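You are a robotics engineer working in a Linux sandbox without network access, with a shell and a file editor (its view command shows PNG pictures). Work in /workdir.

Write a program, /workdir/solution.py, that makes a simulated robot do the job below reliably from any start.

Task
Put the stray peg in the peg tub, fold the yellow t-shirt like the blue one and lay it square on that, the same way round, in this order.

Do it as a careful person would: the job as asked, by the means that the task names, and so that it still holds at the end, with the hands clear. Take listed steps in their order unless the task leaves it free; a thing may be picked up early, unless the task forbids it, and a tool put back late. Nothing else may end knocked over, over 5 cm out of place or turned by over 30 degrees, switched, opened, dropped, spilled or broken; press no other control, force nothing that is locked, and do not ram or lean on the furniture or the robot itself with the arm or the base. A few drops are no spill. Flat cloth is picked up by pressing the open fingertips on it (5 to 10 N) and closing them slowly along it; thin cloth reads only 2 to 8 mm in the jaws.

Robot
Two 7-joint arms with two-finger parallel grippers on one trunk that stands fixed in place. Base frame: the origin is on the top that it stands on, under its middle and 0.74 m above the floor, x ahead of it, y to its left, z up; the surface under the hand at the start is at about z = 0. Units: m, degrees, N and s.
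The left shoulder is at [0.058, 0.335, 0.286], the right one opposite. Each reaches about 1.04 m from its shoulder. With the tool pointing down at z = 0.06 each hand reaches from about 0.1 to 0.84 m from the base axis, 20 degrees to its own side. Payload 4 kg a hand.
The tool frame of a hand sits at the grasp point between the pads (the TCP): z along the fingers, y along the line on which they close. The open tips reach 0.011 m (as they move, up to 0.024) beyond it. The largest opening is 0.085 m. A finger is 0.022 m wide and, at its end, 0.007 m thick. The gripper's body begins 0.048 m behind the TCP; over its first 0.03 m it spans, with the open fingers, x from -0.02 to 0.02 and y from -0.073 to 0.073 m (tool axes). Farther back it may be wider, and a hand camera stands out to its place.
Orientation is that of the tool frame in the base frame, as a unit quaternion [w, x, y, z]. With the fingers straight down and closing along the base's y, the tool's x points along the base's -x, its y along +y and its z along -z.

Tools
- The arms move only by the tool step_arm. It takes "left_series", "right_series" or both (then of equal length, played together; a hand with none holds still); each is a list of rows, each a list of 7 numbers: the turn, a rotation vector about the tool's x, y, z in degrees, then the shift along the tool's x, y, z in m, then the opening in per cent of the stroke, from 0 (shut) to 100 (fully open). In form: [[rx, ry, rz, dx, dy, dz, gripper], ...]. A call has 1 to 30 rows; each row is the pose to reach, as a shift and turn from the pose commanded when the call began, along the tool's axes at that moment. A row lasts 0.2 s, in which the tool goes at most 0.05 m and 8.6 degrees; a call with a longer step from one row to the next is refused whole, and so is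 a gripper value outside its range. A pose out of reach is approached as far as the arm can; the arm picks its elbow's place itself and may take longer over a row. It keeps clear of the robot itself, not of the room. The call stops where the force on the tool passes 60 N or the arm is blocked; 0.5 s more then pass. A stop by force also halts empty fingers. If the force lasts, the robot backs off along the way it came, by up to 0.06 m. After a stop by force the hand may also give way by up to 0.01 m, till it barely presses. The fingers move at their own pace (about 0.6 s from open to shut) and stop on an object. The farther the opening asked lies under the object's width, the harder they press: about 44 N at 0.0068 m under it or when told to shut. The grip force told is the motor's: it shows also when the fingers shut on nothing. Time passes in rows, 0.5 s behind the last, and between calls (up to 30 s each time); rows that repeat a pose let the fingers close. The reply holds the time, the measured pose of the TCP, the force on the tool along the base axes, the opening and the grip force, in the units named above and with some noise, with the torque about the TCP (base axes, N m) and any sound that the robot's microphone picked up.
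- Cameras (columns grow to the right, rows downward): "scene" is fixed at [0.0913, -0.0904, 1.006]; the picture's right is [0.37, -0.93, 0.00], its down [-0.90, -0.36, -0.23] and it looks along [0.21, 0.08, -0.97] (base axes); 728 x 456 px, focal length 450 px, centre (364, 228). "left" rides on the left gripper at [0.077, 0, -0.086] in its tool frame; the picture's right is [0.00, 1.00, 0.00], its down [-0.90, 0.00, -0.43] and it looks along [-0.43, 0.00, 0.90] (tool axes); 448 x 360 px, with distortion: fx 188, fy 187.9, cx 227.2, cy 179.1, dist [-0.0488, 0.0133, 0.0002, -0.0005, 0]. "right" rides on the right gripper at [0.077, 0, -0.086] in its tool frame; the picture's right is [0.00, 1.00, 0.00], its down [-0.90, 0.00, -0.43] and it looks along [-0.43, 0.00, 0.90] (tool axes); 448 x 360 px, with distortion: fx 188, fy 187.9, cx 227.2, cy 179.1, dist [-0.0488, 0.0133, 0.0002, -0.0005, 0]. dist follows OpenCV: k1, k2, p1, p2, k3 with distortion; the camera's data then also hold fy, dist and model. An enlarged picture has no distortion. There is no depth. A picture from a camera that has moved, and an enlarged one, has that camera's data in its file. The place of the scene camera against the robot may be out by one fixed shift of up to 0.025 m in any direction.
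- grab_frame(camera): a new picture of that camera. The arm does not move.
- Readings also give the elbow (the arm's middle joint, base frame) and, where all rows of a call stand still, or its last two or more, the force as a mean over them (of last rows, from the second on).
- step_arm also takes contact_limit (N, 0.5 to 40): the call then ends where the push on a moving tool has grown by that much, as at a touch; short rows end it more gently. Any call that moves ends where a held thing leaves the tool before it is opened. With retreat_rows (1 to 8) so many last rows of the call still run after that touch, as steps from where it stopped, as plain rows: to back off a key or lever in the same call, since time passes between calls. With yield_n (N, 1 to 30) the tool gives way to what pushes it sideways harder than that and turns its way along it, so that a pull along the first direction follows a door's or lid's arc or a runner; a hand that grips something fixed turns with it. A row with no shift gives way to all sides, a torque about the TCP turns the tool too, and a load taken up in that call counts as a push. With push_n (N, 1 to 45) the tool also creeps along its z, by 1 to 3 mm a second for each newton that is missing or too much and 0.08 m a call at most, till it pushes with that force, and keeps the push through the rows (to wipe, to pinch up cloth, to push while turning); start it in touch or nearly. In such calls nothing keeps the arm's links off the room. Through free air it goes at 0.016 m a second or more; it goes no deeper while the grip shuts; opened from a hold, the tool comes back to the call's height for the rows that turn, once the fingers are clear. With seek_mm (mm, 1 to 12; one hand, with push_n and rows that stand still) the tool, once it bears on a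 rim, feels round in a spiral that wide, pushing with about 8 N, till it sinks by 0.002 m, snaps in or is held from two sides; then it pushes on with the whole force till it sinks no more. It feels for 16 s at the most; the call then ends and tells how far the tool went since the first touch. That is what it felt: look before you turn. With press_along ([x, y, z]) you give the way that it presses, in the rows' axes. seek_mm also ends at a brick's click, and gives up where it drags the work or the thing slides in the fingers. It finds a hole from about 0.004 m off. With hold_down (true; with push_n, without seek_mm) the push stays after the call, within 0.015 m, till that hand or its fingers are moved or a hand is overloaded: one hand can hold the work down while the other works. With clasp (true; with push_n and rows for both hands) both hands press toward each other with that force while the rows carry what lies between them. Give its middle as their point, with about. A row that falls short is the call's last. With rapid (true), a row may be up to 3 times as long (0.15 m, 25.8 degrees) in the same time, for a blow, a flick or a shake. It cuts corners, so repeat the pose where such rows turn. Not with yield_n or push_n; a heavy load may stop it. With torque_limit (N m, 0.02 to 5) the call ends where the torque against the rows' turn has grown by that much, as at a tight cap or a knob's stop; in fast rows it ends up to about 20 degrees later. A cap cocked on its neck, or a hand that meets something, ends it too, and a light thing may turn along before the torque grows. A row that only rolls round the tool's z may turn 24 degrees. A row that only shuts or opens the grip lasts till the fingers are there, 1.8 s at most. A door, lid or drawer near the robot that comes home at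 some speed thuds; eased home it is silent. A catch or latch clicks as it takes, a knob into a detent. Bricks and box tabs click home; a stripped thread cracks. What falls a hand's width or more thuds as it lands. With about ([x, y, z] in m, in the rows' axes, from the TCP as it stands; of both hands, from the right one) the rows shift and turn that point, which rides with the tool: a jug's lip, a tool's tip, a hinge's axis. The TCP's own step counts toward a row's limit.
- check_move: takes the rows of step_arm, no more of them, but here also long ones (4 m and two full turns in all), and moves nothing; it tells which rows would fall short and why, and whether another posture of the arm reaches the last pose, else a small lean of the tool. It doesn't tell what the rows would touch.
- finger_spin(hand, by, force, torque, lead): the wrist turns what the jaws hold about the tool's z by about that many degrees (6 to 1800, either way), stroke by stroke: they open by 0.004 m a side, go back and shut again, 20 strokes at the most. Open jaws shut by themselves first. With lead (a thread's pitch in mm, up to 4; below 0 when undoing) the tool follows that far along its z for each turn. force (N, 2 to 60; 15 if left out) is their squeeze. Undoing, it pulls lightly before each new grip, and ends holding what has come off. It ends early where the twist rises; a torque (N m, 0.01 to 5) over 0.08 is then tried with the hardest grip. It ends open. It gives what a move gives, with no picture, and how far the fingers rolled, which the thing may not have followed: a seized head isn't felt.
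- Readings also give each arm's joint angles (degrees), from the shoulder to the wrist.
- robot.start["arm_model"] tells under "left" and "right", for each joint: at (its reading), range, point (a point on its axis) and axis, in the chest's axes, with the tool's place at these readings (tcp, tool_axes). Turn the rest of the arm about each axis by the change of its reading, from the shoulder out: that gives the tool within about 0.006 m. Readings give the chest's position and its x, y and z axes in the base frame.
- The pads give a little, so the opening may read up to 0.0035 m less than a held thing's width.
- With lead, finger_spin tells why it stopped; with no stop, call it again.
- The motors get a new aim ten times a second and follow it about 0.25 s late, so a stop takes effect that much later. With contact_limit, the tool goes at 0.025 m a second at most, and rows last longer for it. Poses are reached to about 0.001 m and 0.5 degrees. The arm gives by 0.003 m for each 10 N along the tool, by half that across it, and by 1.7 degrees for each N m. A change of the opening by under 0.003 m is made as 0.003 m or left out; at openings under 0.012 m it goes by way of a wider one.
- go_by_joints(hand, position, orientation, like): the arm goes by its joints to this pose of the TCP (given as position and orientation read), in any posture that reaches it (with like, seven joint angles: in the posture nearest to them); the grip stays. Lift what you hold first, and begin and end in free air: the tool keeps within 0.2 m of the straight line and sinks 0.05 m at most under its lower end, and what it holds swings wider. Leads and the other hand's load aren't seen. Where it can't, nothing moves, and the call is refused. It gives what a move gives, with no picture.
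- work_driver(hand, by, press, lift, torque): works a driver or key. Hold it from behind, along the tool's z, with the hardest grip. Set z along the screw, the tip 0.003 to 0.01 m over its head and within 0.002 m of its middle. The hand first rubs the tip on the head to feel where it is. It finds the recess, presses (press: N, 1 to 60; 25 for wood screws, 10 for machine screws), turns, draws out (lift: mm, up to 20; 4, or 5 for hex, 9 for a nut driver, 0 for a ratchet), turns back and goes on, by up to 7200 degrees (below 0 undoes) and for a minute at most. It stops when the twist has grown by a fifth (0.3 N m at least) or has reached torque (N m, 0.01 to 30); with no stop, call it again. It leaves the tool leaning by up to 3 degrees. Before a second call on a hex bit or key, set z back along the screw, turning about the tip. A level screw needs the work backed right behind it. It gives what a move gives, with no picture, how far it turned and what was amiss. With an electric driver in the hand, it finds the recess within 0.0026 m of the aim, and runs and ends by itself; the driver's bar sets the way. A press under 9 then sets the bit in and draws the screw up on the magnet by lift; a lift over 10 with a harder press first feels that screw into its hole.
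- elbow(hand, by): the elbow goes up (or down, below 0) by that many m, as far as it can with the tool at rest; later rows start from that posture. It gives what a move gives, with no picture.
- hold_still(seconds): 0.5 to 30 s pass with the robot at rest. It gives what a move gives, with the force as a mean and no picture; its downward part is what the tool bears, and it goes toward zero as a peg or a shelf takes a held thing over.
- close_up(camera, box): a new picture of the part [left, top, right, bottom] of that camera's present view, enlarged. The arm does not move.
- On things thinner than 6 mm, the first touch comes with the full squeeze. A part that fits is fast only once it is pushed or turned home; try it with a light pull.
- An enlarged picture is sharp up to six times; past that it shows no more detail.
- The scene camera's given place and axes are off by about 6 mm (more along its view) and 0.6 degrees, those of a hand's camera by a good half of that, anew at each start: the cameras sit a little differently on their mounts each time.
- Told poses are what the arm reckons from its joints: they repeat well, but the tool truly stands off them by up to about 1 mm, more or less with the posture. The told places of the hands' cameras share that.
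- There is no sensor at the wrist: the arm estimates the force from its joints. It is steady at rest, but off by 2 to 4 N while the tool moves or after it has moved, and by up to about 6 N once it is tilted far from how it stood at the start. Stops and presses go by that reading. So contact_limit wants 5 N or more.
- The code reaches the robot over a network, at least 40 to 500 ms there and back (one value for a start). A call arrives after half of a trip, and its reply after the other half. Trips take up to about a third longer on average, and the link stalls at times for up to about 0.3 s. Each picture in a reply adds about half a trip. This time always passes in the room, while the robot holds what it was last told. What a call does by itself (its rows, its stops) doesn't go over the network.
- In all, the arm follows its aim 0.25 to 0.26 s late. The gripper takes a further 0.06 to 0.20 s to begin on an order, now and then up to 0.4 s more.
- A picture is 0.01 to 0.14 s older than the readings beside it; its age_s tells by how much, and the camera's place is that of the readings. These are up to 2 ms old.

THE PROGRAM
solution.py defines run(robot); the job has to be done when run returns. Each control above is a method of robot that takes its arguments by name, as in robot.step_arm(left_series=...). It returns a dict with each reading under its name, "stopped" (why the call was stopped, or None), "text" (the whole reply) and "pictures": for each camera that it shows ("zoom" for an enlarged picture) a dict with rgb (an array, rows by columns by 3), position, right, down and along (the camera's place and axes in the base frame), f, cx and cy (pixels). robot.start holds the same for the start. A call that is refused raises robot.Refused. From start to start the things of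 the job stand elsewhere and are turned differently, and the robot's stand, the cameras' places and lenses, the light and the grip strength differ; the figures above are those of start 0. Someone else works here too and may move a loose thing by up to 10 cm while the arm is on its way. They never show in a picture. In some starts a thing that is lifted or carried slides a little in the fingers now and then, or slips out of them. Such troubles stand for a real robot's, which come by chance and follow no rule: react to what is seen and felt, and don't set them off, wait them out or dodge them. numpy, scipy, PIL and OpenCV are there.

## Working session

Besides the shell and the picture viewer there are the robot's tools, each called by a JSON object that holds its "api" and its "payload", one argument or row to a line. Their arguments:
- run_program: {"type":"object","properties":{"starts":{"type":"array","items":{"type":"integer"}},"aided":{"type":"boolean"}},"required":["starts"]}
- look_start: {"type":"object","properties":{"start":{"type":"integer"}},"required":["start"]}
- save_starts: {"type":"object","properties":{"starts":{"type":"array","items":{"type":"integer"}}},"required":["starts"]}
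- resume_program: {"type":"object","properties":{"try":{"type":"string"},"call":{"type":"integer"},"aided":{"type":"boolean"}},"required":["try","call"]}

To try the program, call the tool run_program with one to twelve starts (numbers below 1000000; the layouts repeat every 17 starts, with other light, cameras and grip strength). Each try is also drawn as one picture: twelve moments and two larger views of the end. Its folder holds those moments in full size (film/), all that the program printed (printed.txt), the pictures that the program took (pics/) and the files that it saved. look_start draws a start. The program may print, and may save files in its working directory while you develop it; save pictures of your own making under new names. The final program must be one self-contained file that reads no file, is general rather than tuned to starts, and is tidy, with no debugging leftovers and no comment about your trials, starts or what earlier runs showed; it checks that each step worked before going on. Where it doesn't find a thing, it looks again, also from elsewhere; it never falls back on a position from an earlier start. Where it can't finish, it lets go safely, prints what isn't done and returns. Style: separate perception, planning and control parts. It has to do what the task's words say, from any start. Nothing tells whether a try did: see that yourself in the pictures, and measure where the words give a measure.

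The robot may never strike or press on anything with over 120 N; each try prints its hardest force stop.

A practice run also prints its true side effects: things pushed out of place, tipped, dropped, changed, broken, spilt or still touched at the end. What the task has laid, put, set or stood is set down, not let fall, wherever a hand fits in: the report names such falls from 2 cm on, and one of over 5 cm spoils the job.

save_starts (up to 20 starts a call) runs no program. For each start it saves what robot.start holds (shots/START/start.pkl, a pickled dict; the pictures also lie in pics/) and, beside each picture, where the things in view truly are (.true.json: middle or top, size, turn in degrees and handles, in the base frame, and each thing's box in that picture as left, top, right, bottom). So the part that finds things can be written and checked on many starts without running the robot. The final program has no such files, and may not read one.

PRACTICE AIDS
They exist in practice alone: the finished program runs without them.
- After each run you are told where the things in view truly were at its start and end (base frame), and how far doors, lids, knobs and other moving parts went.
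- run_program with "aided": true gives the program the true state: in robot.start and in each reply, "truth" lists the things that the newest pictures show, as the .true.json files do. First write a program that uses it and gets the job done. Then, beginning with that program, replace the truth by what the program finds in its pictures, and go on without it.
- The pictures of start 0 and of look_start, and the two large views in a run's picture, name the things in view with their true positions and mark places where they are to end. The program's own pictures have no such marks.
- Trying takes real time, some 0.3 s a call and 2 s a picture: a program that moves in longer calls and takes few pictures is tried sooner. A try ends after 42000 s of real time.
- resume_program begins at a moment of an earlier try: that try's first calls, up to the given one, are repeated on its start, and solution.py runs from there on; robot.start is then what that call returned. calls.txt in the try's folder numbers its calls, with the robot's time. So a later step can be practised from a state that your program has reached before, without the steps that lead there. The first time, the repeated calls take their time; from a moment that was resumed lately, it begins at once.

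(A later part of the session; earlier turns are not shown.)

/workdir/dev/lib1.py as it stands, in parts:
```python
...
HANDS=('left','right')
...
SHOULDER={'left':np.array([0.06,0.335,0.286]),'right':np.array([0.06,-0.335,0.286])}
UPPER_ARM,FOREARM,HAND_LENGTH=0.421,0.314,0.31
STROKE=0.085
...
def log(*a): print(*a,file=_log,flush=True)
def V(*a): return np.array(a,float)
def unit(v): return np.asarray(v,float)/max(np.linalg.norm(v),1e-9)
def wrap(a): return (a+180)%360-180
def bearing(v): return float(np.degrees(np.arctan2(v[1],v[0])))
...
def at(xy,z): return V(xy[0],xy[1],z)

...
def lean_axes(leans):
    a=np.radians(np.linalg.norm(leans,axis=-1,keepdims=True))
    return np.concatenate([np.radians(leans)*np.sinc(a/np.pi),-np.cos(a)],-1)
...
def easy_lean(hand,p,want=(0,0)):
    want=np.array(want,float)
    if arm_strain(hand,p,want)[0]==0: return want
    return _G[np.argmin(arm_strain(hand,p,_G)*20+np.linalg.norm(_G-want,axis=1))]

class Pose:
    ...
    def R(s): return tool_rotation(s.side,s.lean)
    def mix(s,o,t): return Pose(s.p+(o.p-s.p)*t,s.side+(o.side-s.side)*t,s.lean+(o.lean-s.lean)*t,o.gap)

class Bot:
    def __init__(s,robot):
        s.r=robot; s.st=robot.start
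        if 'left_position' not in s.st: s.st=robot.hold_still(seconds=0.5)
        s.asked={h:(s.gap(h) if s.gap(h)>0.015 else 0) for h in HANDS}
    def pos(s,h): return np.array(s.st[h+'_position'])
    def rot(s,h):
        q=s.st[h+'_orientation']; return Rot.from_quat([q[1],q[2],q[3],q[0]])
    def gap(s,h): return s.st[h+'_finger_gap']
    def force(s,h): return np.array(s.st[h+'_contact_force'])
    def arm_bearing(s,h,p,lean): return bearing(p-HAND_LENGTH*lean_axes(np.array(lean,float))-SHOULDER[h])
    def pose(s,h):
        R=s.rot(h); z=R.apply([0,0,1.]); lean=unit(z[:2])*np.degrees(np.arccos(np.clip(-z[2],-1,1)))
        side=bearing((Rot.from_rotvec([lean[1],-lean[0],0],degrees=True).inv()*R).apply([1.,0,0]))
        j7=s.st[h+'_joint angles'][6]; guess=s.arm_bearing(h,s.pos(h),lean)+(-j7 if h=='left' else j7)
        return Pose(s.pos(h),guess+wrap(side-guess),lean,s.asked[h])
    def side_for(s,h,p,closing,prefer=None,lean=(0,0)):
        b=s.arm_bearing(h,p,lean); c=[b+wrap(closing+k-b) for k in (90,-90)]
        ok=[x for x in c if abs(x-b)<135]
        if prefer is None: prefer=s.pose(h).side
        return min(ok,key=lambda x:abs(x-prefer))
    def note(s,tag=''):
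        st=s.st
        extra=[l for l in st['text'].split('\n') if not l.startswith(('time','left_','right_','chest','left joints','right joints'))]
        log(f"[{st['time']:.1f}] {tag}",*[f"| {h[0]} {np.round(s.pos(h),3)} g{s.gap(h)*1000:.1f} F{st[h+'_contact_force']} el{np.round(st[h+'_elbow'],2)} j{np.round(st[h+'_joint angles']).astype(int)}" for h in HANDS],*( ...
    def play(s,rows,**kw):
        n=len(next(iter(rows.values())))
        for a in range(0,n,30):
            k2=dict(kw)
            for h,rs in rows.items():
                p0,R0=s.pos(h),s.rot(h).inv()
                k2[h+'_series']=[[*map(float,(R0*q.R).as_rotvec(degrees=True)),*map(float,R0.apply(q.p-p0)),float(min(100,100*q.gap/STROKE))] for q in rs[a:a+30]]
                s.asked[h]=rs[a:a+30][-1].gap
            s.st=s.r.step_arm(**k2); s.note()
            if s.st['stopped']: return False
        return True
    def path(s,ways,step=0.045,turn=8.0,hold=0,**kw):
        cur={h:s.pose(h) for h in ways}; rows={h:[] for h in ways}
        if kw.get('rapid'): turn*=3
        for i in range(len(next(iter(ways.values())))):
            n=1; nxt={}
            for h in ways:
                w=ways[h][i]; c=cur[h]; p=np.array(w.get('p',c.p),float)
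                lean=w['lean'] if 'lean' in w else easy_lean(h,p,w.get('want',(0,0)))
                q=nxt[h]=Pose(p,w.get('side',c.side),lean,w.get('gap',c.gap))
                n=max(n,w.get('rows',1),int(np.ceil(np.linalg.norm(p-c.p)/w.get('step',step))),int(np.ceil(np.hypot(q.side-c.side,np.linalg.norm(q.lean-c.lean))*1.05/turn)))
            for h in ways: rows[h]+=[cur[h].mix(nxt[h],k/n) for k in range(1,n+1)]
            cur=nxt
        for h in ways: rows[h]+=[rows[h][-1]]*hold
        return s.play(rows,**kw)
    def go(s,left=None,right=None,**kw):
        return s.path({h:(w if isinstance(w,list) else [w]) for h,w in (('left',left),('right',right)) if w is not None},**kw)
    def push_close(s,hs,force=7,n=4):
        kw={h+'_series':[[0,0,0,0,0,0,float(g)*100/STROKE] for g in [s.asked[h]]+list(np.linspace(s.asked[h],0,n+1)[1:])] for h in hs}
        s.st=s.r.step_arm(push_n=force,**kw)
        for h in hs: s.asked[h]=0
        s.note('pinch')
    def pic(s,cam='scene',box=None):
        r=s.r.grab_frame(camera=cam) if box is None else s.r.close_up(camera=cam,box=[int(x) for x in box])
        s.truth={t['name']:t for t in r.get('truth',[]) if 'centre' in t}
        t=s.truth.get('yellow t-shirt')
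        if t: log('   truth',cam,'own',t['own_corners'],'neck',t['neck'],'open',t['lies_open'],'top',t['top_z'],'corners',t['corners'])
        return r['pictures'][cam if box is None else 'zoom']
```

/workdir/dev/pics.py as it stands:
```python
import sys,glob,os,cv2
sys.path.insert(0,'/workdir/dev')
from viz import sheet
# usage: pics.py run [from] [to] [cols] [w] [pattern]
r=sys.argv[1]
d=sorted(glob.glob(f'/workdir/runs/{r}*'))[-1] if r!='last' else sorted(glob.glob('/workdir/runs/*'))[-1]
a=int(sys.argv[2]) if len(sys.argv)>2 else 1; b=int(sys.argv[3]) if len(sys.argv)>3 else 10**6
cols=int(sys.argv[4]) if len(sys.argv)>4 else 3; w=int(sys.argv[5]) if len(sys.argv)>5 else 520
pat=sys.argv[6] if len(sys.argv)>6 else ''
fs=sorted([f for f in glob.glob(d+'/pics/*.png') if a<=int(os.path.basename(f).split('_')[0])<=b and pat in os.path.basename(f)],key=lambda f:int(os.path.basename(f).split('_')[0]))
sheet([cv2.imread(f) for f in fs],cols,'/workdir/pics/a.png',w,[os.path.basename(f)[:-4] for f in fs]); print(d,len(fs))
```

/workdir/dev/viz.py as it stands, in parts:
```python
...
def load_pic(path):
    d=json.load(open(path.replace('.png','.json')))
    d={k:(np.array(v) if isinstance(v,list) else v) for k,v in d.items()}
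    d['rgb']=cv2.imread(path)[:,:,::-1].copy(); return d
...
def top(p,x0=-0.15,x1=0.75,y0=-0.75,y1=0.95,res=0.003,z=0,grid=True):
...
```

View /workdir/pics/a.png

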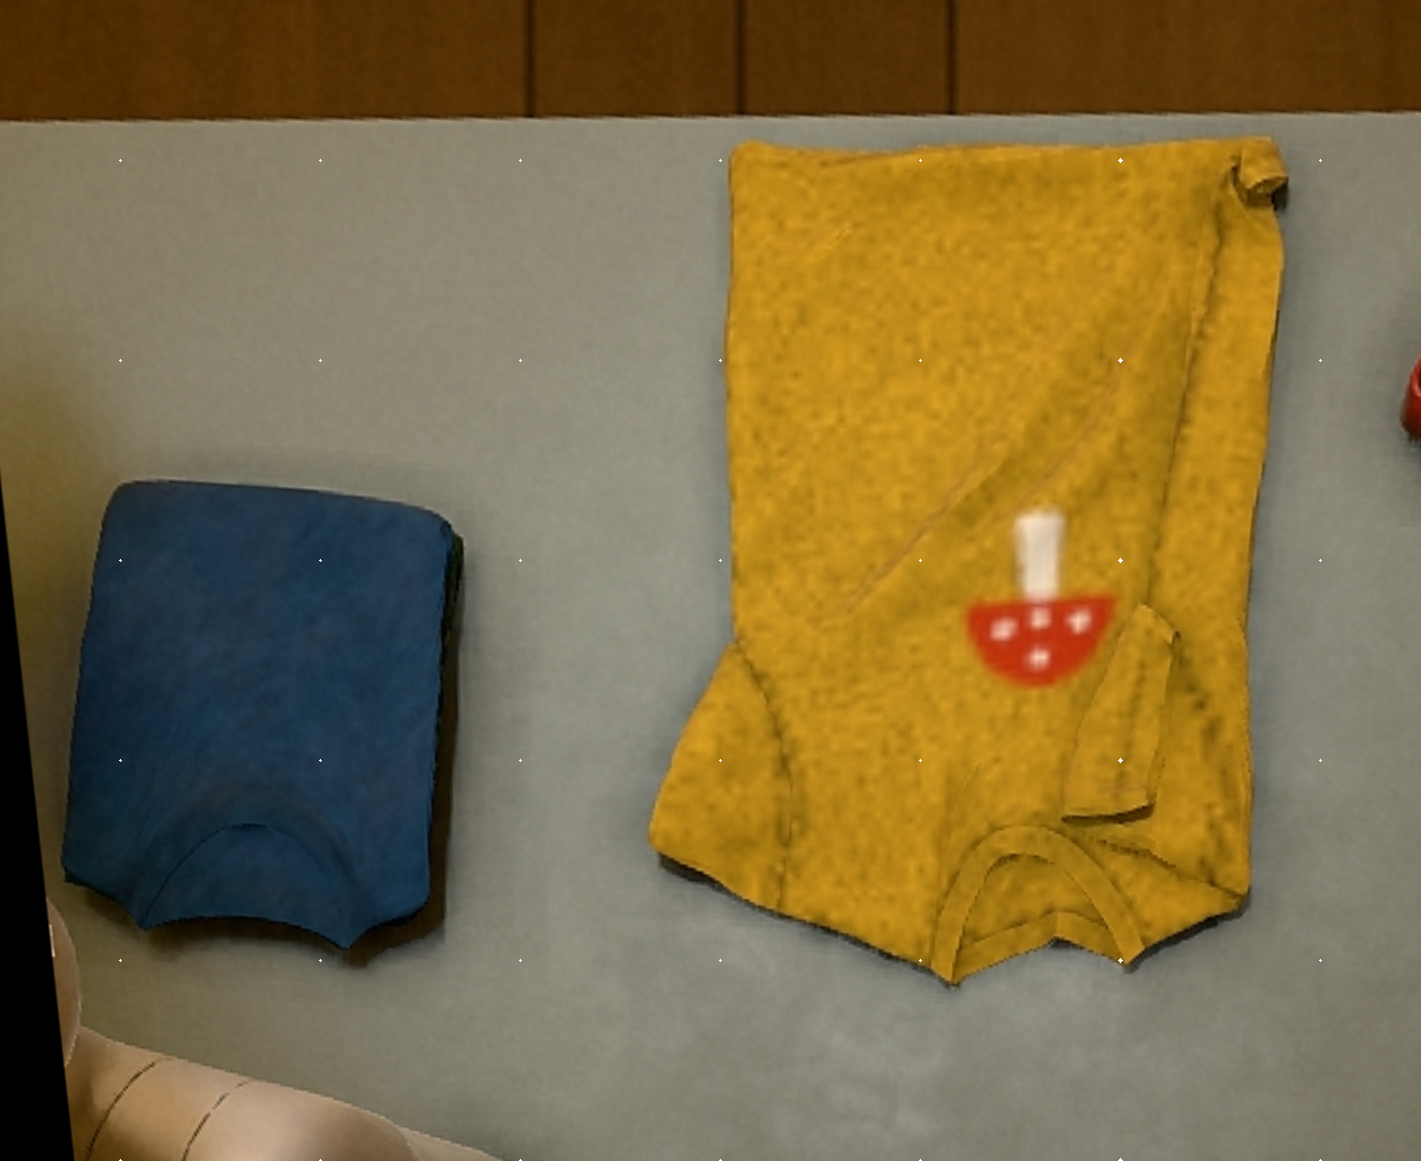

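```bash
cd /workdir; python3 - <<'E'
s=open('dev/lib1.py').read()
a=s.index("class Bot:")
s=s[:a]+'''class Bot:
    def __init__(s,robot):
        s.r=robot; s.st=robot.start
        s.st=robot.hold_still(seconds=0.5)
        s.aim={h:s.measured(h,s.gap(h) if s.gap(h)>0.015 else 0) for h in HANDS}
    def pos(s,h): return np.array(s.st[h+'_position'])
    def gap(s,h): return s.st[h+'_finger_gap']
    def force(s,h): return np.array(s.st[h+'_contact_force'])
    def arm_bearing(s,h,p,lean): return bearing(p-HAND_LENGTH*lean_axes(np.array(lean,float))-SHOULDER[h])
    def measured(s,h,gap):
        q=s.st[h+'_orientation']; R=Rot.from_quat([q[1],q[2],q[3],q[0]])
        z=R.apply([0,0,1.]); lean=unit(z[:2])*np.degrees(np.arccos(np.clip(-z[2],-1,1)))
        side=bearing((Rot.from_rotvec([lean[1],-lean[0],0],degrees=True).inv()*R).apply([1.,0,0]))
        j7=s.st[h+'_joint angles'][6]; guess=s.arm_bearing(h,s.pos(h),lean)+(-j7 if h=='left' else j7)
        return Pose(s.pos(h),guess+wrap(side-guess),lean,gap)
    def side_for(s,h,p,closing,prefer=None,lean=(0,0)):
        b=s.arm_bearing(h,p,lean); c=[b+wrap(closing+k-b) for k in (90,-90)]
        ok=[x for x in c if abs(x-b)<135]
        if prefer is None: prefer=s.aim[h].side
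        return min(ok,key=lambda x:abs(x-prefer))
    def note(s,tag='',hs=HANDS):
        st=s.st
        extra=[l for l in st['text'].split('\\n') if not l.startswith(('time','left_','right_','chest','left joints','right joints'))]
        log(f"[{st['time']:.1f}] {tag}",*[f"| {h[0]} {np.round(s.pos(h),3)} d{np.round((s.pos(h)-s.aim[h].p)*1000,1)} g{s.gap(h)*1000:.1f} F{st[h+'_contact_force']} el{np.round(st[h+'_elbow'],2)}" for h in hs],*(['\\n    >>',extra,[st[h+'_joint angles'] for h in hs]] if extra else []))
    def series(s,rows):
        out={}
        for h,rs in rows.items():
            p0,R0=s.aim[h].p,s.aim[h].R.inv()
            out[h+'_series']=[[*map(float,(R0*q.R).as_rotvec(degrees=True)),*map(float,R0.apply(q.p-p0)),float(min(100,100*q.gap/STROKE))] for q in rs]
        return out
    def play(s,rows,**kw):
        n=len(next(iter(rows.values())))
        for a in range(0,n,30):
            part={h:rs[a:a+30] for h,rs in rows.items()}
            s.st=s.r.step_arm(**s.series(part),**kw)
            for h,rs in part.items(): s.aim[h]=s.measured(h,rs[-1].gap) if s.st['stopped'] else rs[-1]
            s.note(hs=list(rows))
            if s.st['stopped']: return False
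        return True
    def poses(s,ways):
        out={}
        for h,ws in ways.items():
            c=s.aim[h]; out[h]=[]
            for w in ws:
                p=np.array(w.get('p',c.p),float)
                lean=w['lean'] if 'lean' in w else easy_lean(h,p,w.get('want',(0,0))) if 'p' in w else c.lean
                c=Pose(p,w.get('side',c.side),lean,w.get('gap',c.gap)); out[h].append(c)
        return out
    def check(s,left=None,right=None):
        r=s.r.check_move(**s.series(s.poses({h:w for h,w in (('left',left),('right',right)) if w is not None})))
        log('check',{k:v for k,v in r.items() if k not in ('pictures','truth')})
    def path(s,ways,step=0.045,turn=8.0,hold=0,**kw):
        cur={h:s.aim[h] for h in ways}; rows={h:[] for h in ways}; P=s.poses(ways)
        if kw.get('rapid'): turn*=3
        for i in range(len(next(iter(ways.values())))):
            n=1
            for h in ways:
                w=ways[h][i]; c=cur[h]; q=P[h][i]
                n=max(n,w.get('rows',1),int(np.ceil(np.linalg.norm(q.p-c.p)/w.get('step',step))),int(np.ceil(np.hypot(q.side-c.side,np.linalg.norm(q.lean-c.lean))*1.05/turn)))
            for h in ways:
                for k in range(1,n+1):
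                    q=cur[h].mix(P[h][i],k/n)
                    if ways[h][i].get('slow'): q.gap=cur[h].gap+(q.gap-cur[h].gap)*k/n
                    rows[h].append(q)
                cur[h]=P[h][i]
        for h in ways: rows[h]+=[rows[h][-1]]*hold
        return s.play(rows,**kw)
    def go(s,left=None,right=None,**kw):
        return s.path({h:(w if isinstance(w,list) else [w]) for h,w in (('left',left),('right',right)) if w is not None},**kw)
    def pinch(s,g,z=0.0235):
        """g: {hand:(xy,lean)}"""
        s.go(**{h:[dict(p=at(xy,z+0.012),lean=l),dict(p=at(xy,z),lean=l,rows=2),dict(p=at(xy,z+0.001),lean=l,gap=0,rows=5,slow=True),dict(p=at(xy,z+0.002),lean=l,rows=2)] for h,(xy,l) in g.items()})
'''+s[s.index("    def pic(s"):]
open('dev/lib1.py','w').write(s)
E
cat > dev/e4.py <<'E'
def run(robot):
    b=Bot(robot)
    gl=V(0.268,0.232); gr=V(0.59,0.192)
    sl=b.side_for('left',at(gl,0.1),110,prefer=20); sr=b.side_for('right',at(gr,0.1),90,prefer=0)
    L=[dict(p=at(gl,0.1),side=sl,gap=0.04)]; R=[dict(p=at(gr,0.1),side=sr,gap=0.04)]
    L2=[dict(p=V(0.26,0.14,0.2),side=0),dict(p=V(0.235,0.15,0.47)),dict(p=V(0.22,0.29,0.47)),dict(p=V(0.22,0.29,0.46),rows=3),dict(p=V(0.22,0.24,0.40)),dict(p=V(0.22,0.05,0.21)),dict(p=V(0.22,-0.12,0.06),want=(0,15)),dict(p=V(0.22,-0.145,0.035),want=(0,25))]
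    R2=[dict(p=V(0.575,0.12,0.17)),dict(p=V(0.545,0.15,0.43)),dict(p=V(0.53,0.29,0.43)),dict(p=V(0.53,0.29,0.42),rows=3),dict(p=V(0.53,0.24,0.36)),dict(p=V(0.53,0.05,0.17)),dict(p=V(0.53,-0.08,0.055),want=(0,15)),dict(p=V(0.53,-0.105,0.035),want=(0,25))]
    b.check(L+[dict(p=at(gl,0.03))]+L2,R+[dict(p=at(gr,0.03))]+R2)
    b.go(L,R,rapid=True,step=0.12)
    b.pinch({'left':(gl,easy_lean('left',at(gl,0.025))),'right':(gr,easy_lean('right',at(gr,0.025)))})
    b.pic('left'); b.pic('right')
    if not b.go(L2[:4],R2[:4]): return
    b.pic()
    if not b.go(L2[4:],R2[4:],step=0.04): return
    b.pic()
    b.go(**{h:[dict(gap=0.025,rows=3),dict(p=b.aim[h].p+V(0,-0.03,0.07),lean=b.aim[h].lean)] for h in HANDS})
    b.go(left=[dict(p=V(0.25,0.1,0.25)),dict(p=V(0.42,0.45,0.3))],right=[dict(p=V(0.5,-0.2,0.25)),dict(p=V(0.42,-0.25,0.3),side=0)],rapid=True,step=0.12)
    b.pic('scene',[130,20,560,420])
E
cat dev/lib1.py dev/e4.py > solution.py; tail -3 runs/006_start10/calls.txt; cd dev; python3 - <<'E'
from lib1 import *
print(easy_lean('left',V(0.268,0.232,0.025)),easy_lean('right',V(0.59,0.192,0.025)),easy_lean('right',V(0.53,0.29,0.43)),easy_lean('left',V(0.22,0.29,0.47)))
E
```

```text
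36 81.0 s step_arm
37 81.0 s grab_frame
38 81.2 s close_up
[-12.   0.] [6. 6.] [27. 27.] [3. 0.]
```

{"api": "resume_program", "payload": {
  "try": "006_start10",
  "call": 38,
  "aided": true
}}

```text
start 10: the program ran to its end; ended at 115 s after 13 calls; force stops 0; side effects: none; picture: runs/007_start10/film.png
truly, at the start (base frame, m): stray peg middle [0.327, -0.015, 0.005], turned 157.0 degrees; peg tub top [0.473, -0.218, 0.004], turned 59.0 degrees; yellow t-shirt middle [0.465, 0.177, 0.022], its own corners (two of the hem, then the upper outer ends) [[0.515, 0.192, 0.005], [0.498, 0.18, 0.002], [0.419, 0.227, 0.001], [0.562, 0.114, 0.001]], the middle of its top edge [0.425, 0.125, 0.002], 23% lying open; peg tub middle [0.473, -0.218, 0.02], turned 59.0 degrees; folded blue t-shirt middle [0.316, 0.416, 0.031], turned 84.0 degrees; folded green t-shirt middle [0.318, 0.43, 0.01], turned 81.0 degrees
truly, at the end (base frame, m): stray peg middle [0.299, -0.217, 0.005], turned 157.0 degrees; peg tub top [0.473, -0.218, 0.004], turned 59.0 degrees; yellow t-shirt middle [0.224, 0.109, 0.018], its own corners (two of the hem, then the upper outer ends) [[0.255, 0.116, 0.001], [0.18, 0.227, 0.046], [0.196, -0.098, 0.029], [0.182, 0.231, 0.001]], the middle of its top edge [0.148, 0.041, 0.002], 33% lying open; folded blue t-shirt middle [0.316, 0.416, 0.031], turned 84.0 degrees; peg tub middle [0.473, -0.218, 0.02], turned 59.0 degrees; folded green t-shirt middle [0.318, 0.43, 0.01], turned 81.0 degrees
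```

```bash
cd /workdir; d=$(ls -d runs/* | tail -1); echo $d; cut -c1-600 $d/log.txt | sed 's/ corners.*//' | tail -22; python3 dev/pics.py last 52 999 3 520
```

```text
runs/007_start10
check {'stopped': None, 'text': 'every row is in reach', 'every row is in reach': ''}
[84.7]  | l [0.268 0.232 0.1  ] d[-0.5  0.4 -0.4] g40.0 F[1.6, 0.3, 0.6] el[0.15 0.27 0.69] | r [0.589 0.191 0.098] d[-1.  -0.7 -1.6] g39.5 F[0.1, 0.1, 0.0] el[ 0.36 -0.09  0.45]
[98.4]  | l [0.27  0.232 0.029] d[ 2.  -0.5  3.8] g1.3 F[2.2, -0.2, 14.4] el[0.27 0.24 0.64] | r [0.59  0.191 0.027] d[ 0.  -0.9  1.7] g0.0 F[-0.7, -0.3, 4.4] el[ 0.38 -0.09  0.41]
   truth left own [[0.566, -0.051, 0.03], [0.61, 0.212, 0.002], [0.273, 0.215, 0.0], [0.265, 0.002, 0.024]] neck [0.204, 0.04, 0.002] open 0.74 top 0.03
   truth right own [[0.566, -0.051, 0.03], [0.61, 0.212, 0.002], [0.273, 0.215, 0.0], [0.265, 0.002, 0.024]] neck [0.204, 0.04, 0.002] open 0.74 top 0.03
[103.8]  | l [0.219 0.29  0.46 ] d[-0.7 -0.2 -0.3] g1.3 F[3.0, 0.0, 0.1] el[-0.03  0.45  0.68] | r [0.529 0.29  0.419] d[-0.7  0.4 -1.4] g0.0 F[-0.4, 1.7, 0.0] el[ 0.28 -0.13  0.58]
   truth scene own [[0.261, 0.192, 0.002], [0.168, 0.36, 0.081], [0.204, 0.324, 0.411], [0.192, 0.292, 0.001]] neck [0.165, 0.236, 0.242] open 0.14 top 0.438
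[107.9]  | l [ 0.22  -0.145  0.034] d[ 0.3  0.3 -0.7] g0.8 F[1.1, 2.5, 1.6] el[ 0.16 -0.02  0.49] | r [ 0.528 -0.106  0.034] d[-1.7 -0.9 -1. ] g0.0 F[0.6, 0.3, 0.9] el[ 0.39 -0.43  0.52]
   truth scene own [[0.255, 0.116, 0.001], [0.18, 0.225, 0.047], [0.199, -0.103, 0.029], [0.182, 0.231, 0.001]] neck [0.148, 0.04, 0.002] open 0.33 top 0.059
[110.3]  | l [ 0.221 -0.171  0.097] d[0. 0. 0.] g24.8 F[2.4, 0.8, 1.7] el[ 0.15 -0.02  0.5 ] | r [ 0.529 -0.129  0.095] d[0. 0. 0.] g24.8 F[0.5, 0.5, 1.7] el[ 0.36 -0.45  0.56] 
    >> ['the right upper arm leant on something, up to 19 N', 'stops so far: 1', 'stopped in row 5 (right hand): the arm was blocked; the commanded pose is now the measured one'] [[76.4, 59.3, 2.2, 53.7, 4.2, 91.0, -75.7], [-20.2, 49.9, -48.1, 98.2, 17.6, 38.0, -26.3]]
[114.4]  | l [0.421 0.449 0.299] d[ 1.3 -1.4 -0.6] g24.8 F[0.6, 1.5, -2.1] el[0.15 0.31 0.7 ] | r [ 0.421 -0.25   0.3  ] d[ 0.9 -0.5 -0.3] g24.8 F[0.5, 0.5, -0.2] el[ 0.14 -0.35  0.7 ] 
    >> ['the right upper arm leant on something, up to 7 N', 'stops so far: 1'] [[14.1, 12.0, 40.0, 96.9, -7.9, 73.9, 27.7], [-10.9, 11.4, -28.2, 96.6, 5.7, 73.5, -18.5]]
   truth scene own [[0.255, 0.116, 0.001], [0.18, 0.227, 0.046], [0.196, -0.098, 0.029], [0.182, 0.231, 0.001]] neck [0.148, 0.041, 0.002] open 0.33 top 0.058
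/workdir/runs/007_start10 5
```

View /workdir/pics/a.png

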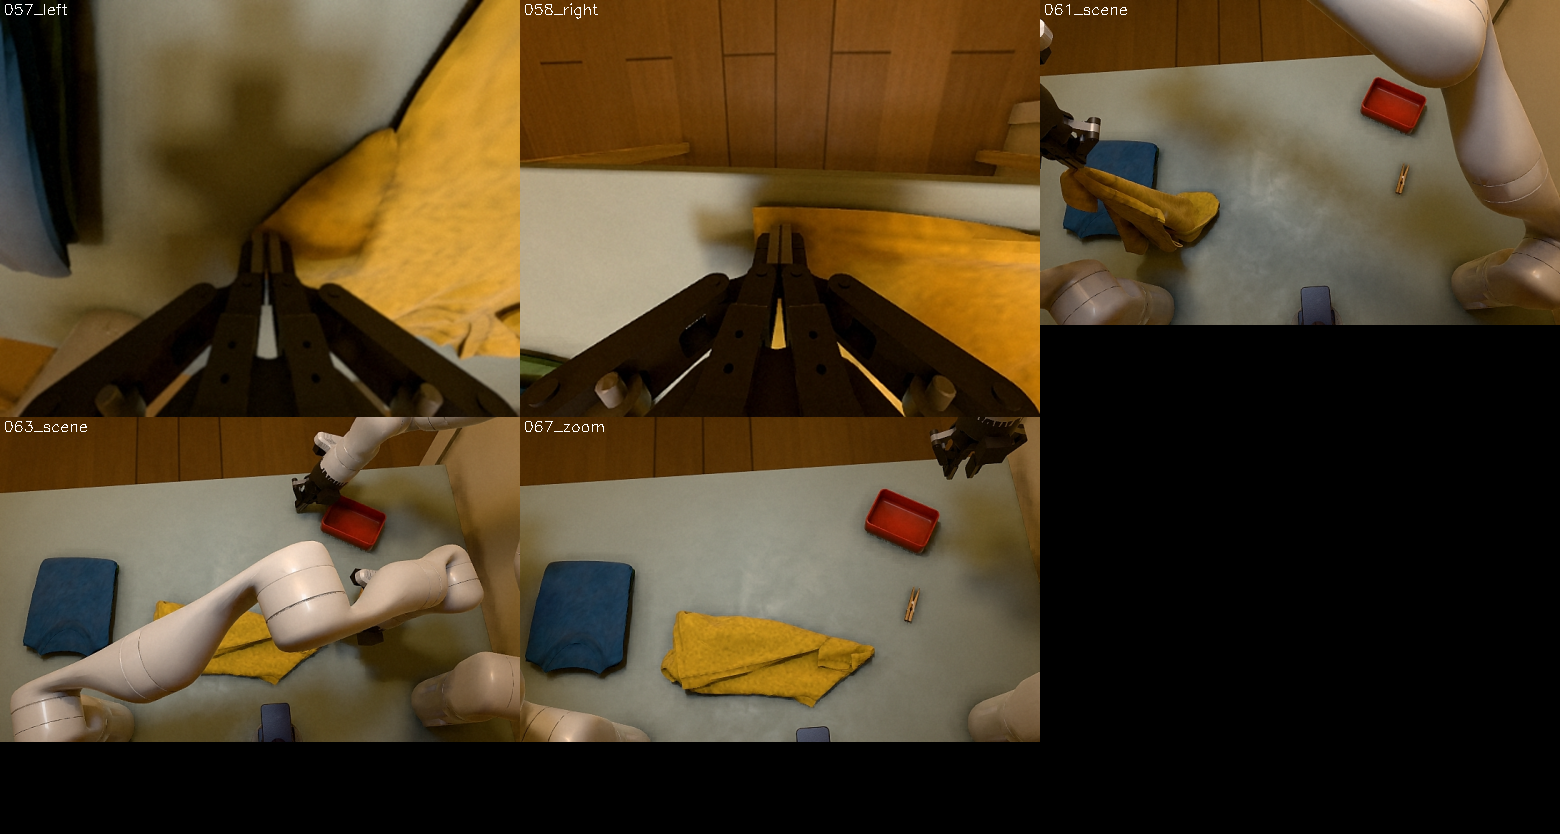

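```bash
cd /workdir/dev; cat > layouts.py <<'E'
import json,numpy as np
X=[.59,.58,.58,.52,.59,.62,.66,.48,.64,.57,.62,.53,.65,.64,.54,.62,.59]
extra={4:([0.275,0.555],75),13:([0.335,0.415],80),15:([0.365,0.26],115)}
LAY=[]
for i in range(17):
    th={}
    for c in ['scene','left','right']:
        for t in json.load(open(f'/workdir/shots/{i}/pics/000_{c}.true.json'))['things']:
            if 'centre' in t: th.setdefault(t['name'],t)
    pile=(th['folded blue t-shirt']['centre'][:2],th['folded blue t-shirt']['yaw']) if 'folded blue t-shirt' in th else extra[i]
    LAY.append(dict(X=X[i],pile=pile,tub=(th['peg tub']['centre'][:2],th['peg tub']['yaw'])))
def sdbox(P,c,yaw,sx,sy):
    a=np.radians(yaw); d=P-np.array(c); u=np.abs(d@[np.cos(a),np.sin(a)])-sx/2; v=np.abs(d@[-np.sin(a),np.cos(a)])-sy/2
    return np.hypot(np.maximum(u,0),np.maximum(v,0))+np.minimum(np.maximum(u,v),0)
if __name__=='__main__':
    half=[(-.21,0),(-.21,.15),(0.04,.15),(0.02,.18),(.11,.225),(.21,.05)]
    def dense(pl): return np.concatenate([np.linspace(a,b,6) for a,b in zip(pl,pl[1:])])
    H=dense(half); S=np.vstack([H,H*[1,-1]]); sleeve=np.abs(S[:,1])>0.155
    C=np.stack(np.meshgrid(np.arange(.2,.5,.01),np.arange(-.25,.35,.01)),-1).reshape(-1,1,2)
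    ths=list(range(0,360,20)); print('   ',*[f'{t:4d}' for t in ths])
    for i,L in enumerate(LAY):
        o=[]
        for t in ths:
            a=np.radians(t); P=C+S@np.array([[np.cos(a),np.sin(a)],[-np.sin(a),np.cos(a)]])
            d=np.minimum.reduce([sdbox(P,*L['pile'],.2,.235),sdbox(P,*L['tub'],.13,.09),L['X']-P[...,0]+0.02+0.03*sleeve,sdbox(P,(0.02,0),0,.14,.1),np.linalg.norm(P-[.06,.33],axis=-1)-.06,np.linalg.norm(P-[.06,-.33],axis=-1)-.06])
            o.append(d.min(1).max())
        print(f'{i:3d}',*[f'{x*1000:4.0f}' for x in o])
E
python3 layouts.py
```

```text
       0   20   40   60   80  100  120  140  160  180  200  220  240  260  280  300  320  340
  0   32   36   26   25   26   22   22   13   21   30   32   24   15   26   18   21   33   26
  1   32   35   33   16   24   24   15    8   21   42   31   18   14   29   11   20   35   32
  2   30   36   36   14   18   36   25   13   21   40   26   13   16   29   27   24   34   41
  3   10   16   19   10   14   25   20   -3    7   26   10    3    6   22   12   25   23   20
  4   31   36   53   34   25   42   45   21   20   60   32   33   26   47   38   35   42   46
  5   50   57   56   45   41   62   46   25   46   70   50   40   42   50   37   60   66   46
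  6   70   72   73   60   59   63   55   55   58   71   61   53   55   66   59   63   66   73
  7  -10    3   23   20   12   26    1   -7   -5   10   -5   -2    5   36   18    0   10    6
  8   60   65   53   40   40   56   35   33   42   70   42   33   35   55   41   42   62   56
  9   36   17   32   20   17   16   21   13   13   38   21   23   16   23   15   21   28   33
 10   50   49   43   39   33   36   25   25   37   47   41   26   31   36   31   43   48   46
 11   20   24   42   40   38   43   15    3   11   30   11    9   25   57   39   24   23   26
 12   29   36   27   35   24   31   24   12   14   30   31   20   29   23   26   21   25   36
 13   60   52   41   40   67   76   45   26   51   70   51   20   45   56   69   70   53   46
 14   20   21   31   13   13   16   20    3   11   34   15    7   12   17   14   14   25   23
 15   44   41   47   43   19   32   34   27   10   51   51   24   20   38   33   25   32   43
 16   38   48   43   32   52   66   45   33   31   57   33   24   35   64   48   40   54   55
```

```bash
cd /workdir; ls dev runs
```

```text
dev:
e1.py
e2.py
e3.py
e4.py
kin.py
layouts.py
lib0.py
lib1.py
log.txt
pics.py
viz.py

runs:
002_start0
003_start0
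004_start0
004_start10
004_start6
004_start9
005_start10
006_start10
007_start10
```

```bash
cd /workdir; python3 - <<'E'
s=open('dev/lib1.py').read()
a=s.index("    def pinch(s,g"); z=s.index("    def pic(s")
s=s[:a]+'''    def pinch(s,g,z=0.0235,sweep=0.0):
        """g: {hand:(xy,inward)}"""
        ways={}
        for h,(xy,n) in g.items():
            l=n*3.0; e=xy+n*sweep
            ways[h]=[dict(p=at(xy,z+0.012),lean=l),dict(p=at(xy,z),lean=l,rows=2)]
            ways[h]+=[dict(p=at(e,z+0.001),lean=l,gap=0,rows=5,slow=True),dict(lean=l)] if sweep else [dict(lean=l,gap=0)]
        s.go(**ways)
    def hover(s,g,gap=0.04,z=0.09,prefer={}):
        s.go(**{h:dict(p=at(xy,z),side=s.side_for(h,at(xy,z),bearing(n),prefer.get(h)),gap=gap) for h,(xy,n) in g.items()},rapid=True,step=0.12)
'''+s[z:]
open('dev/lib1.py','w').write(s)
E
cat > dev/e5.py <<'E'
def run(robot):
    b=Bot(robot)
    # open the flap by its sleeve
    g={'right':(V(0.305,0.003),V(0,-1))}
    b.hover(g,gap=0.05); b.pinch(g,z=0.032); b.pic('right')
    b.go(right=[dict(p=V(0.305,-0.03,0.09)),dict(p=V(0.3,-0.10,0.10)),dict(p=V(0.295,-0.16,0.04)),dict(gap=0.03),dict(p=V(0.3,-0.18,0.12))])
    g={'right':(V(0.585,-0.07),V(0,1))}
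    b.hover(g,gap=0.04); b.pic('scene',[130,20,560,420]); b.pinch(g,z=0.032); b.pic('right')
    b.go(right=[dict(p=V(0.585,-0.09,0.06)),dict(p=V(0.59,-0.112,0.035)),dict(gap=0.03),dict(p=V(0.58,-0.12,0.12))])
    b.go(right=dict(p=V(0.42,-0.25,0.3),side=0),rapid=True,step=0.12)
    b.pic('scene',[130,20,560,420])
E
cat dev/lib1.py dev/e5.py > solution.py
cat > dev/show.sh <<'E'
#!/bin/bash
# show.sh first_pic cols width
cd /workdir; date; d=$(ls -d runs/* | tail -1); echo $d; cut -c1-${4:-260} $d/log.txt | sed 's/ corners.*//' | tail -${5:-30}; python3 dev/pics.py last ${1:-1} 9999 ${2:-3} ${3:-520}
E
chmod +x dev/show.sh
```

```text
(no output)
```

{"api": "resume_program", "payload": {
  "try": "006_start10",
  "call": 38,
  "aided": true
}}

```text
start 10: the program ran to its end; ended at 104 s after 12 calls; force stops 0; side effects: none; picture: runs/008_start10/film.png
truly, at the start (base frame, m): stray peg middle [0.327, -0.015, 0.005], turned 157.0 degrees; peg tub top [0.473, -0.218, 0.004], turned 59.0 degrees; yellow t-shirt middle [0.465, 0.177, 0.022], its own corners (two of the hem, then the upper outer ends) [[0.515, 0.192, 0.005], [0.498, 0.18, 0.002], [0.419, 0.227, 0.001], [0.562, 0.114, 0.001]], the middle of its top edge [0.425, 0.125, 0.002], 23% lying open; peg tub middle [0.473, -0.218, 0.02], turned 59.0 degrees; folded blue t-shirt middle [0.316, 0.416, 0.031], turned 84.0 degrees; folded green t-shirt middle [0.318, 0.43, 0.01], turned 81.0 degrees
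truly, at the end (base frame, m): stray peg middle [0.299, -0.217, 0.005], turned 157.0 degrees; peg tub top [0.473, -0.218, 0.004], turned 59.0 degrees; yellow t-shirt middle [0.403, 0.011, 0.006], its own corners (two of the hem, then the upper outer ends) [[0.575, -0.133, 0.002], [0.633, 0.134, 0.014], [0.306, 0.188, 0.001], [0.265, -0.185, 0.017]], the middle of its top edge [0.207, 0.035, 0.002], 87% lying open; folded blue t-shirt middle [0.316, 0.416, 0.031], turned 84.0 degrees; peg tub middle [0.473, -0.218, 0.02], turned 59.0 degrees; folded green t-shirt middle [0.318, 0.43, 0.01], turned 81.0 degrees
```

```bash
/workdir/dev/show.sh 52 2 640
```

```text
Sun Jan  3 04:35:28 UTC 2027
runs/008_start10
[84.8]  | r [0.304 0.002 0.09 ] d[-0.5 -1.4  0.2] g49.5 F[0.4, -0.3, 0.4] el[ 0.27 -0.21  0.63]
[89.6]  | r [0.304 0.001 0.031] d[-1.4 -2.  -0.6] g3.5 F[0.8, -0.3, 1.9] el[ 0.29 -0.16  0.6 ]
   truth right own [[0.57, -0.065, 0.031], [0.607, 0.192, 0.002], [0.275, 0.201, 0.001], [0.275, -0.008, 0.03]] neck [0.207, 0.034, 0.003] open 0.73 top 0.037
[92.3]  | r [ 0.299 -0.181  0.12 ] d[-0.9 -1.1  0.3] g30.5 F[-0.1, 0.5, 0.0] el[ 0.2  -0.33  0.68]
[94.0]  | r [ 0.584 -0.07   0.088] d[-1.3 -0.4 -1.5] g40.5 F[0.3, 0.5, 0.7] el[ 0.39 -0.27  0.54]
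   truth scene own [[0.58, -0.116, 0.002], [0.608, 0.189, 0.004], [0.275, 0.201, 0.001], [0.265, -0.184, 0.017]] neck [0.203, 0.031, 0.002] open 0.89 top 0.032
[101.0]  | r [ 0.584 -0.071  0.031] d[-1.3 -0.8 -1.3] g4.7 F[0.9, -0.6, 2.1] el[ 0.41 -0.27  0.52]
   truth right own [[0.577, -0.103, 0.002], [0.612, 0.176, 0.011], [0.279, 0.199, 0.001], [0.265, -0.184, 0.017]] neck [0.203, 0.031, 0.002] open 0.87 top 0.032
[102.9]  | r [ 0.579 -0.12   0.119] d[-0.8 -0.5 -0.9] g29.5 F[-0.9, 0.7, 0.6] el[ 0.37 -0.31  0.57]
[104.1]  | r [ 0.42 -0.25  0.3 ] d[-0.5  0.4 -0.1] g29.5 F[0.8, 0.7, 0.6] el[ 0.14 -0.37  0.7 ]
   truth scene own [[0.575, -0.133, 0.002], [0.633, 0.134, 0.014], [0.306, 0.188, 0.001], [0.265, -0.185, 0.017]] neck [0.207, 0.035, 0.002] open 0.87 top 0.031
/workdir/runs/008_start10 5
```

View /workdir/pics/a.png

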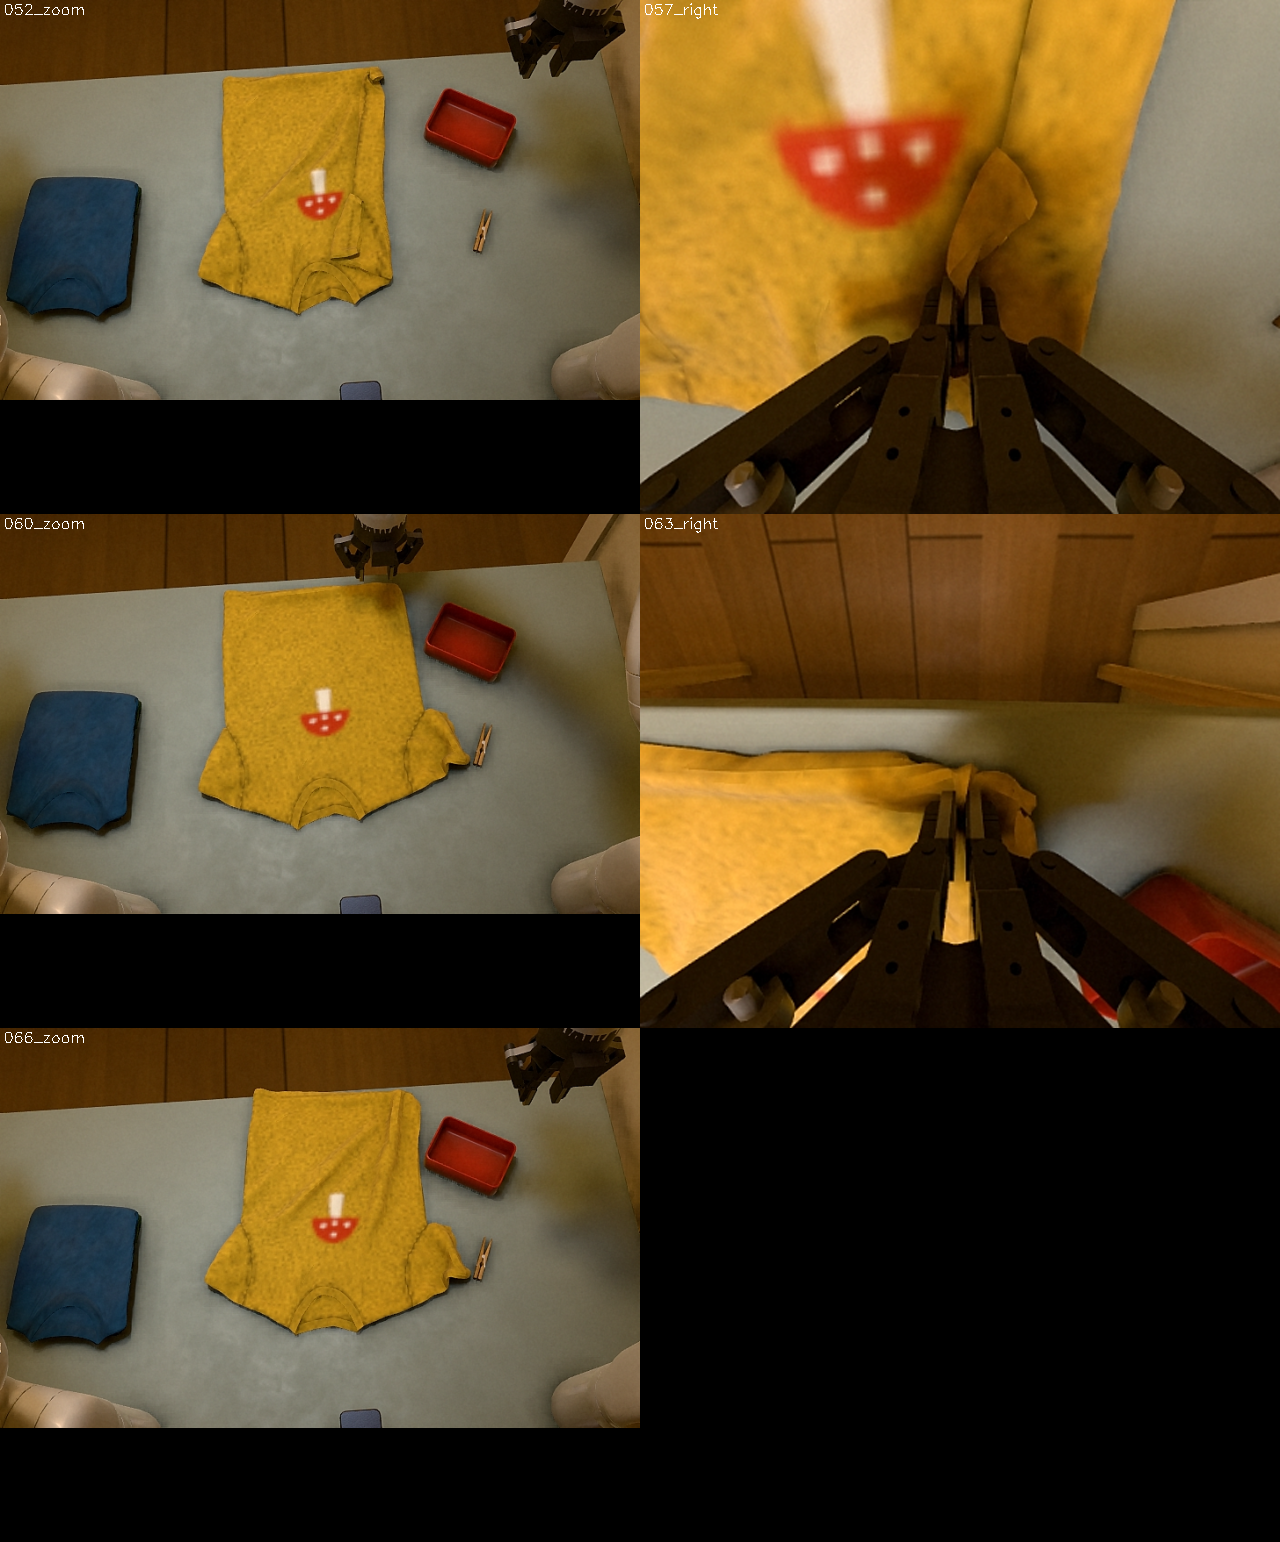

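```bash
cd /workdir/dev; tail -13 ../runs/008_start10/calls.txt; python3 - <<'E'
from viz import *
p=load_pic('/workdir/runs/008_start10/pics/060_zoom.png')
im=top(p,0.15,0.65,-0.25,0.3,0.0005,z=0.003)
cv2.imwrite('/workdir/pics/a.png',im)
E
```

```text
38 81.2 s close_up
39 82.3 s hold_still
40 84.8 s step_arm
41 89.6 s step_arm
42 89.7 s grab_frame
43 92.3 s step_arm
44 94.0 s step_arm
45 94.2 s close_up
46 101.0 s step_arm
47 101.0 s grab_frame
48 102.9 s step_arm
49 104.1 s step_arm
50 104.2 s close_up
```

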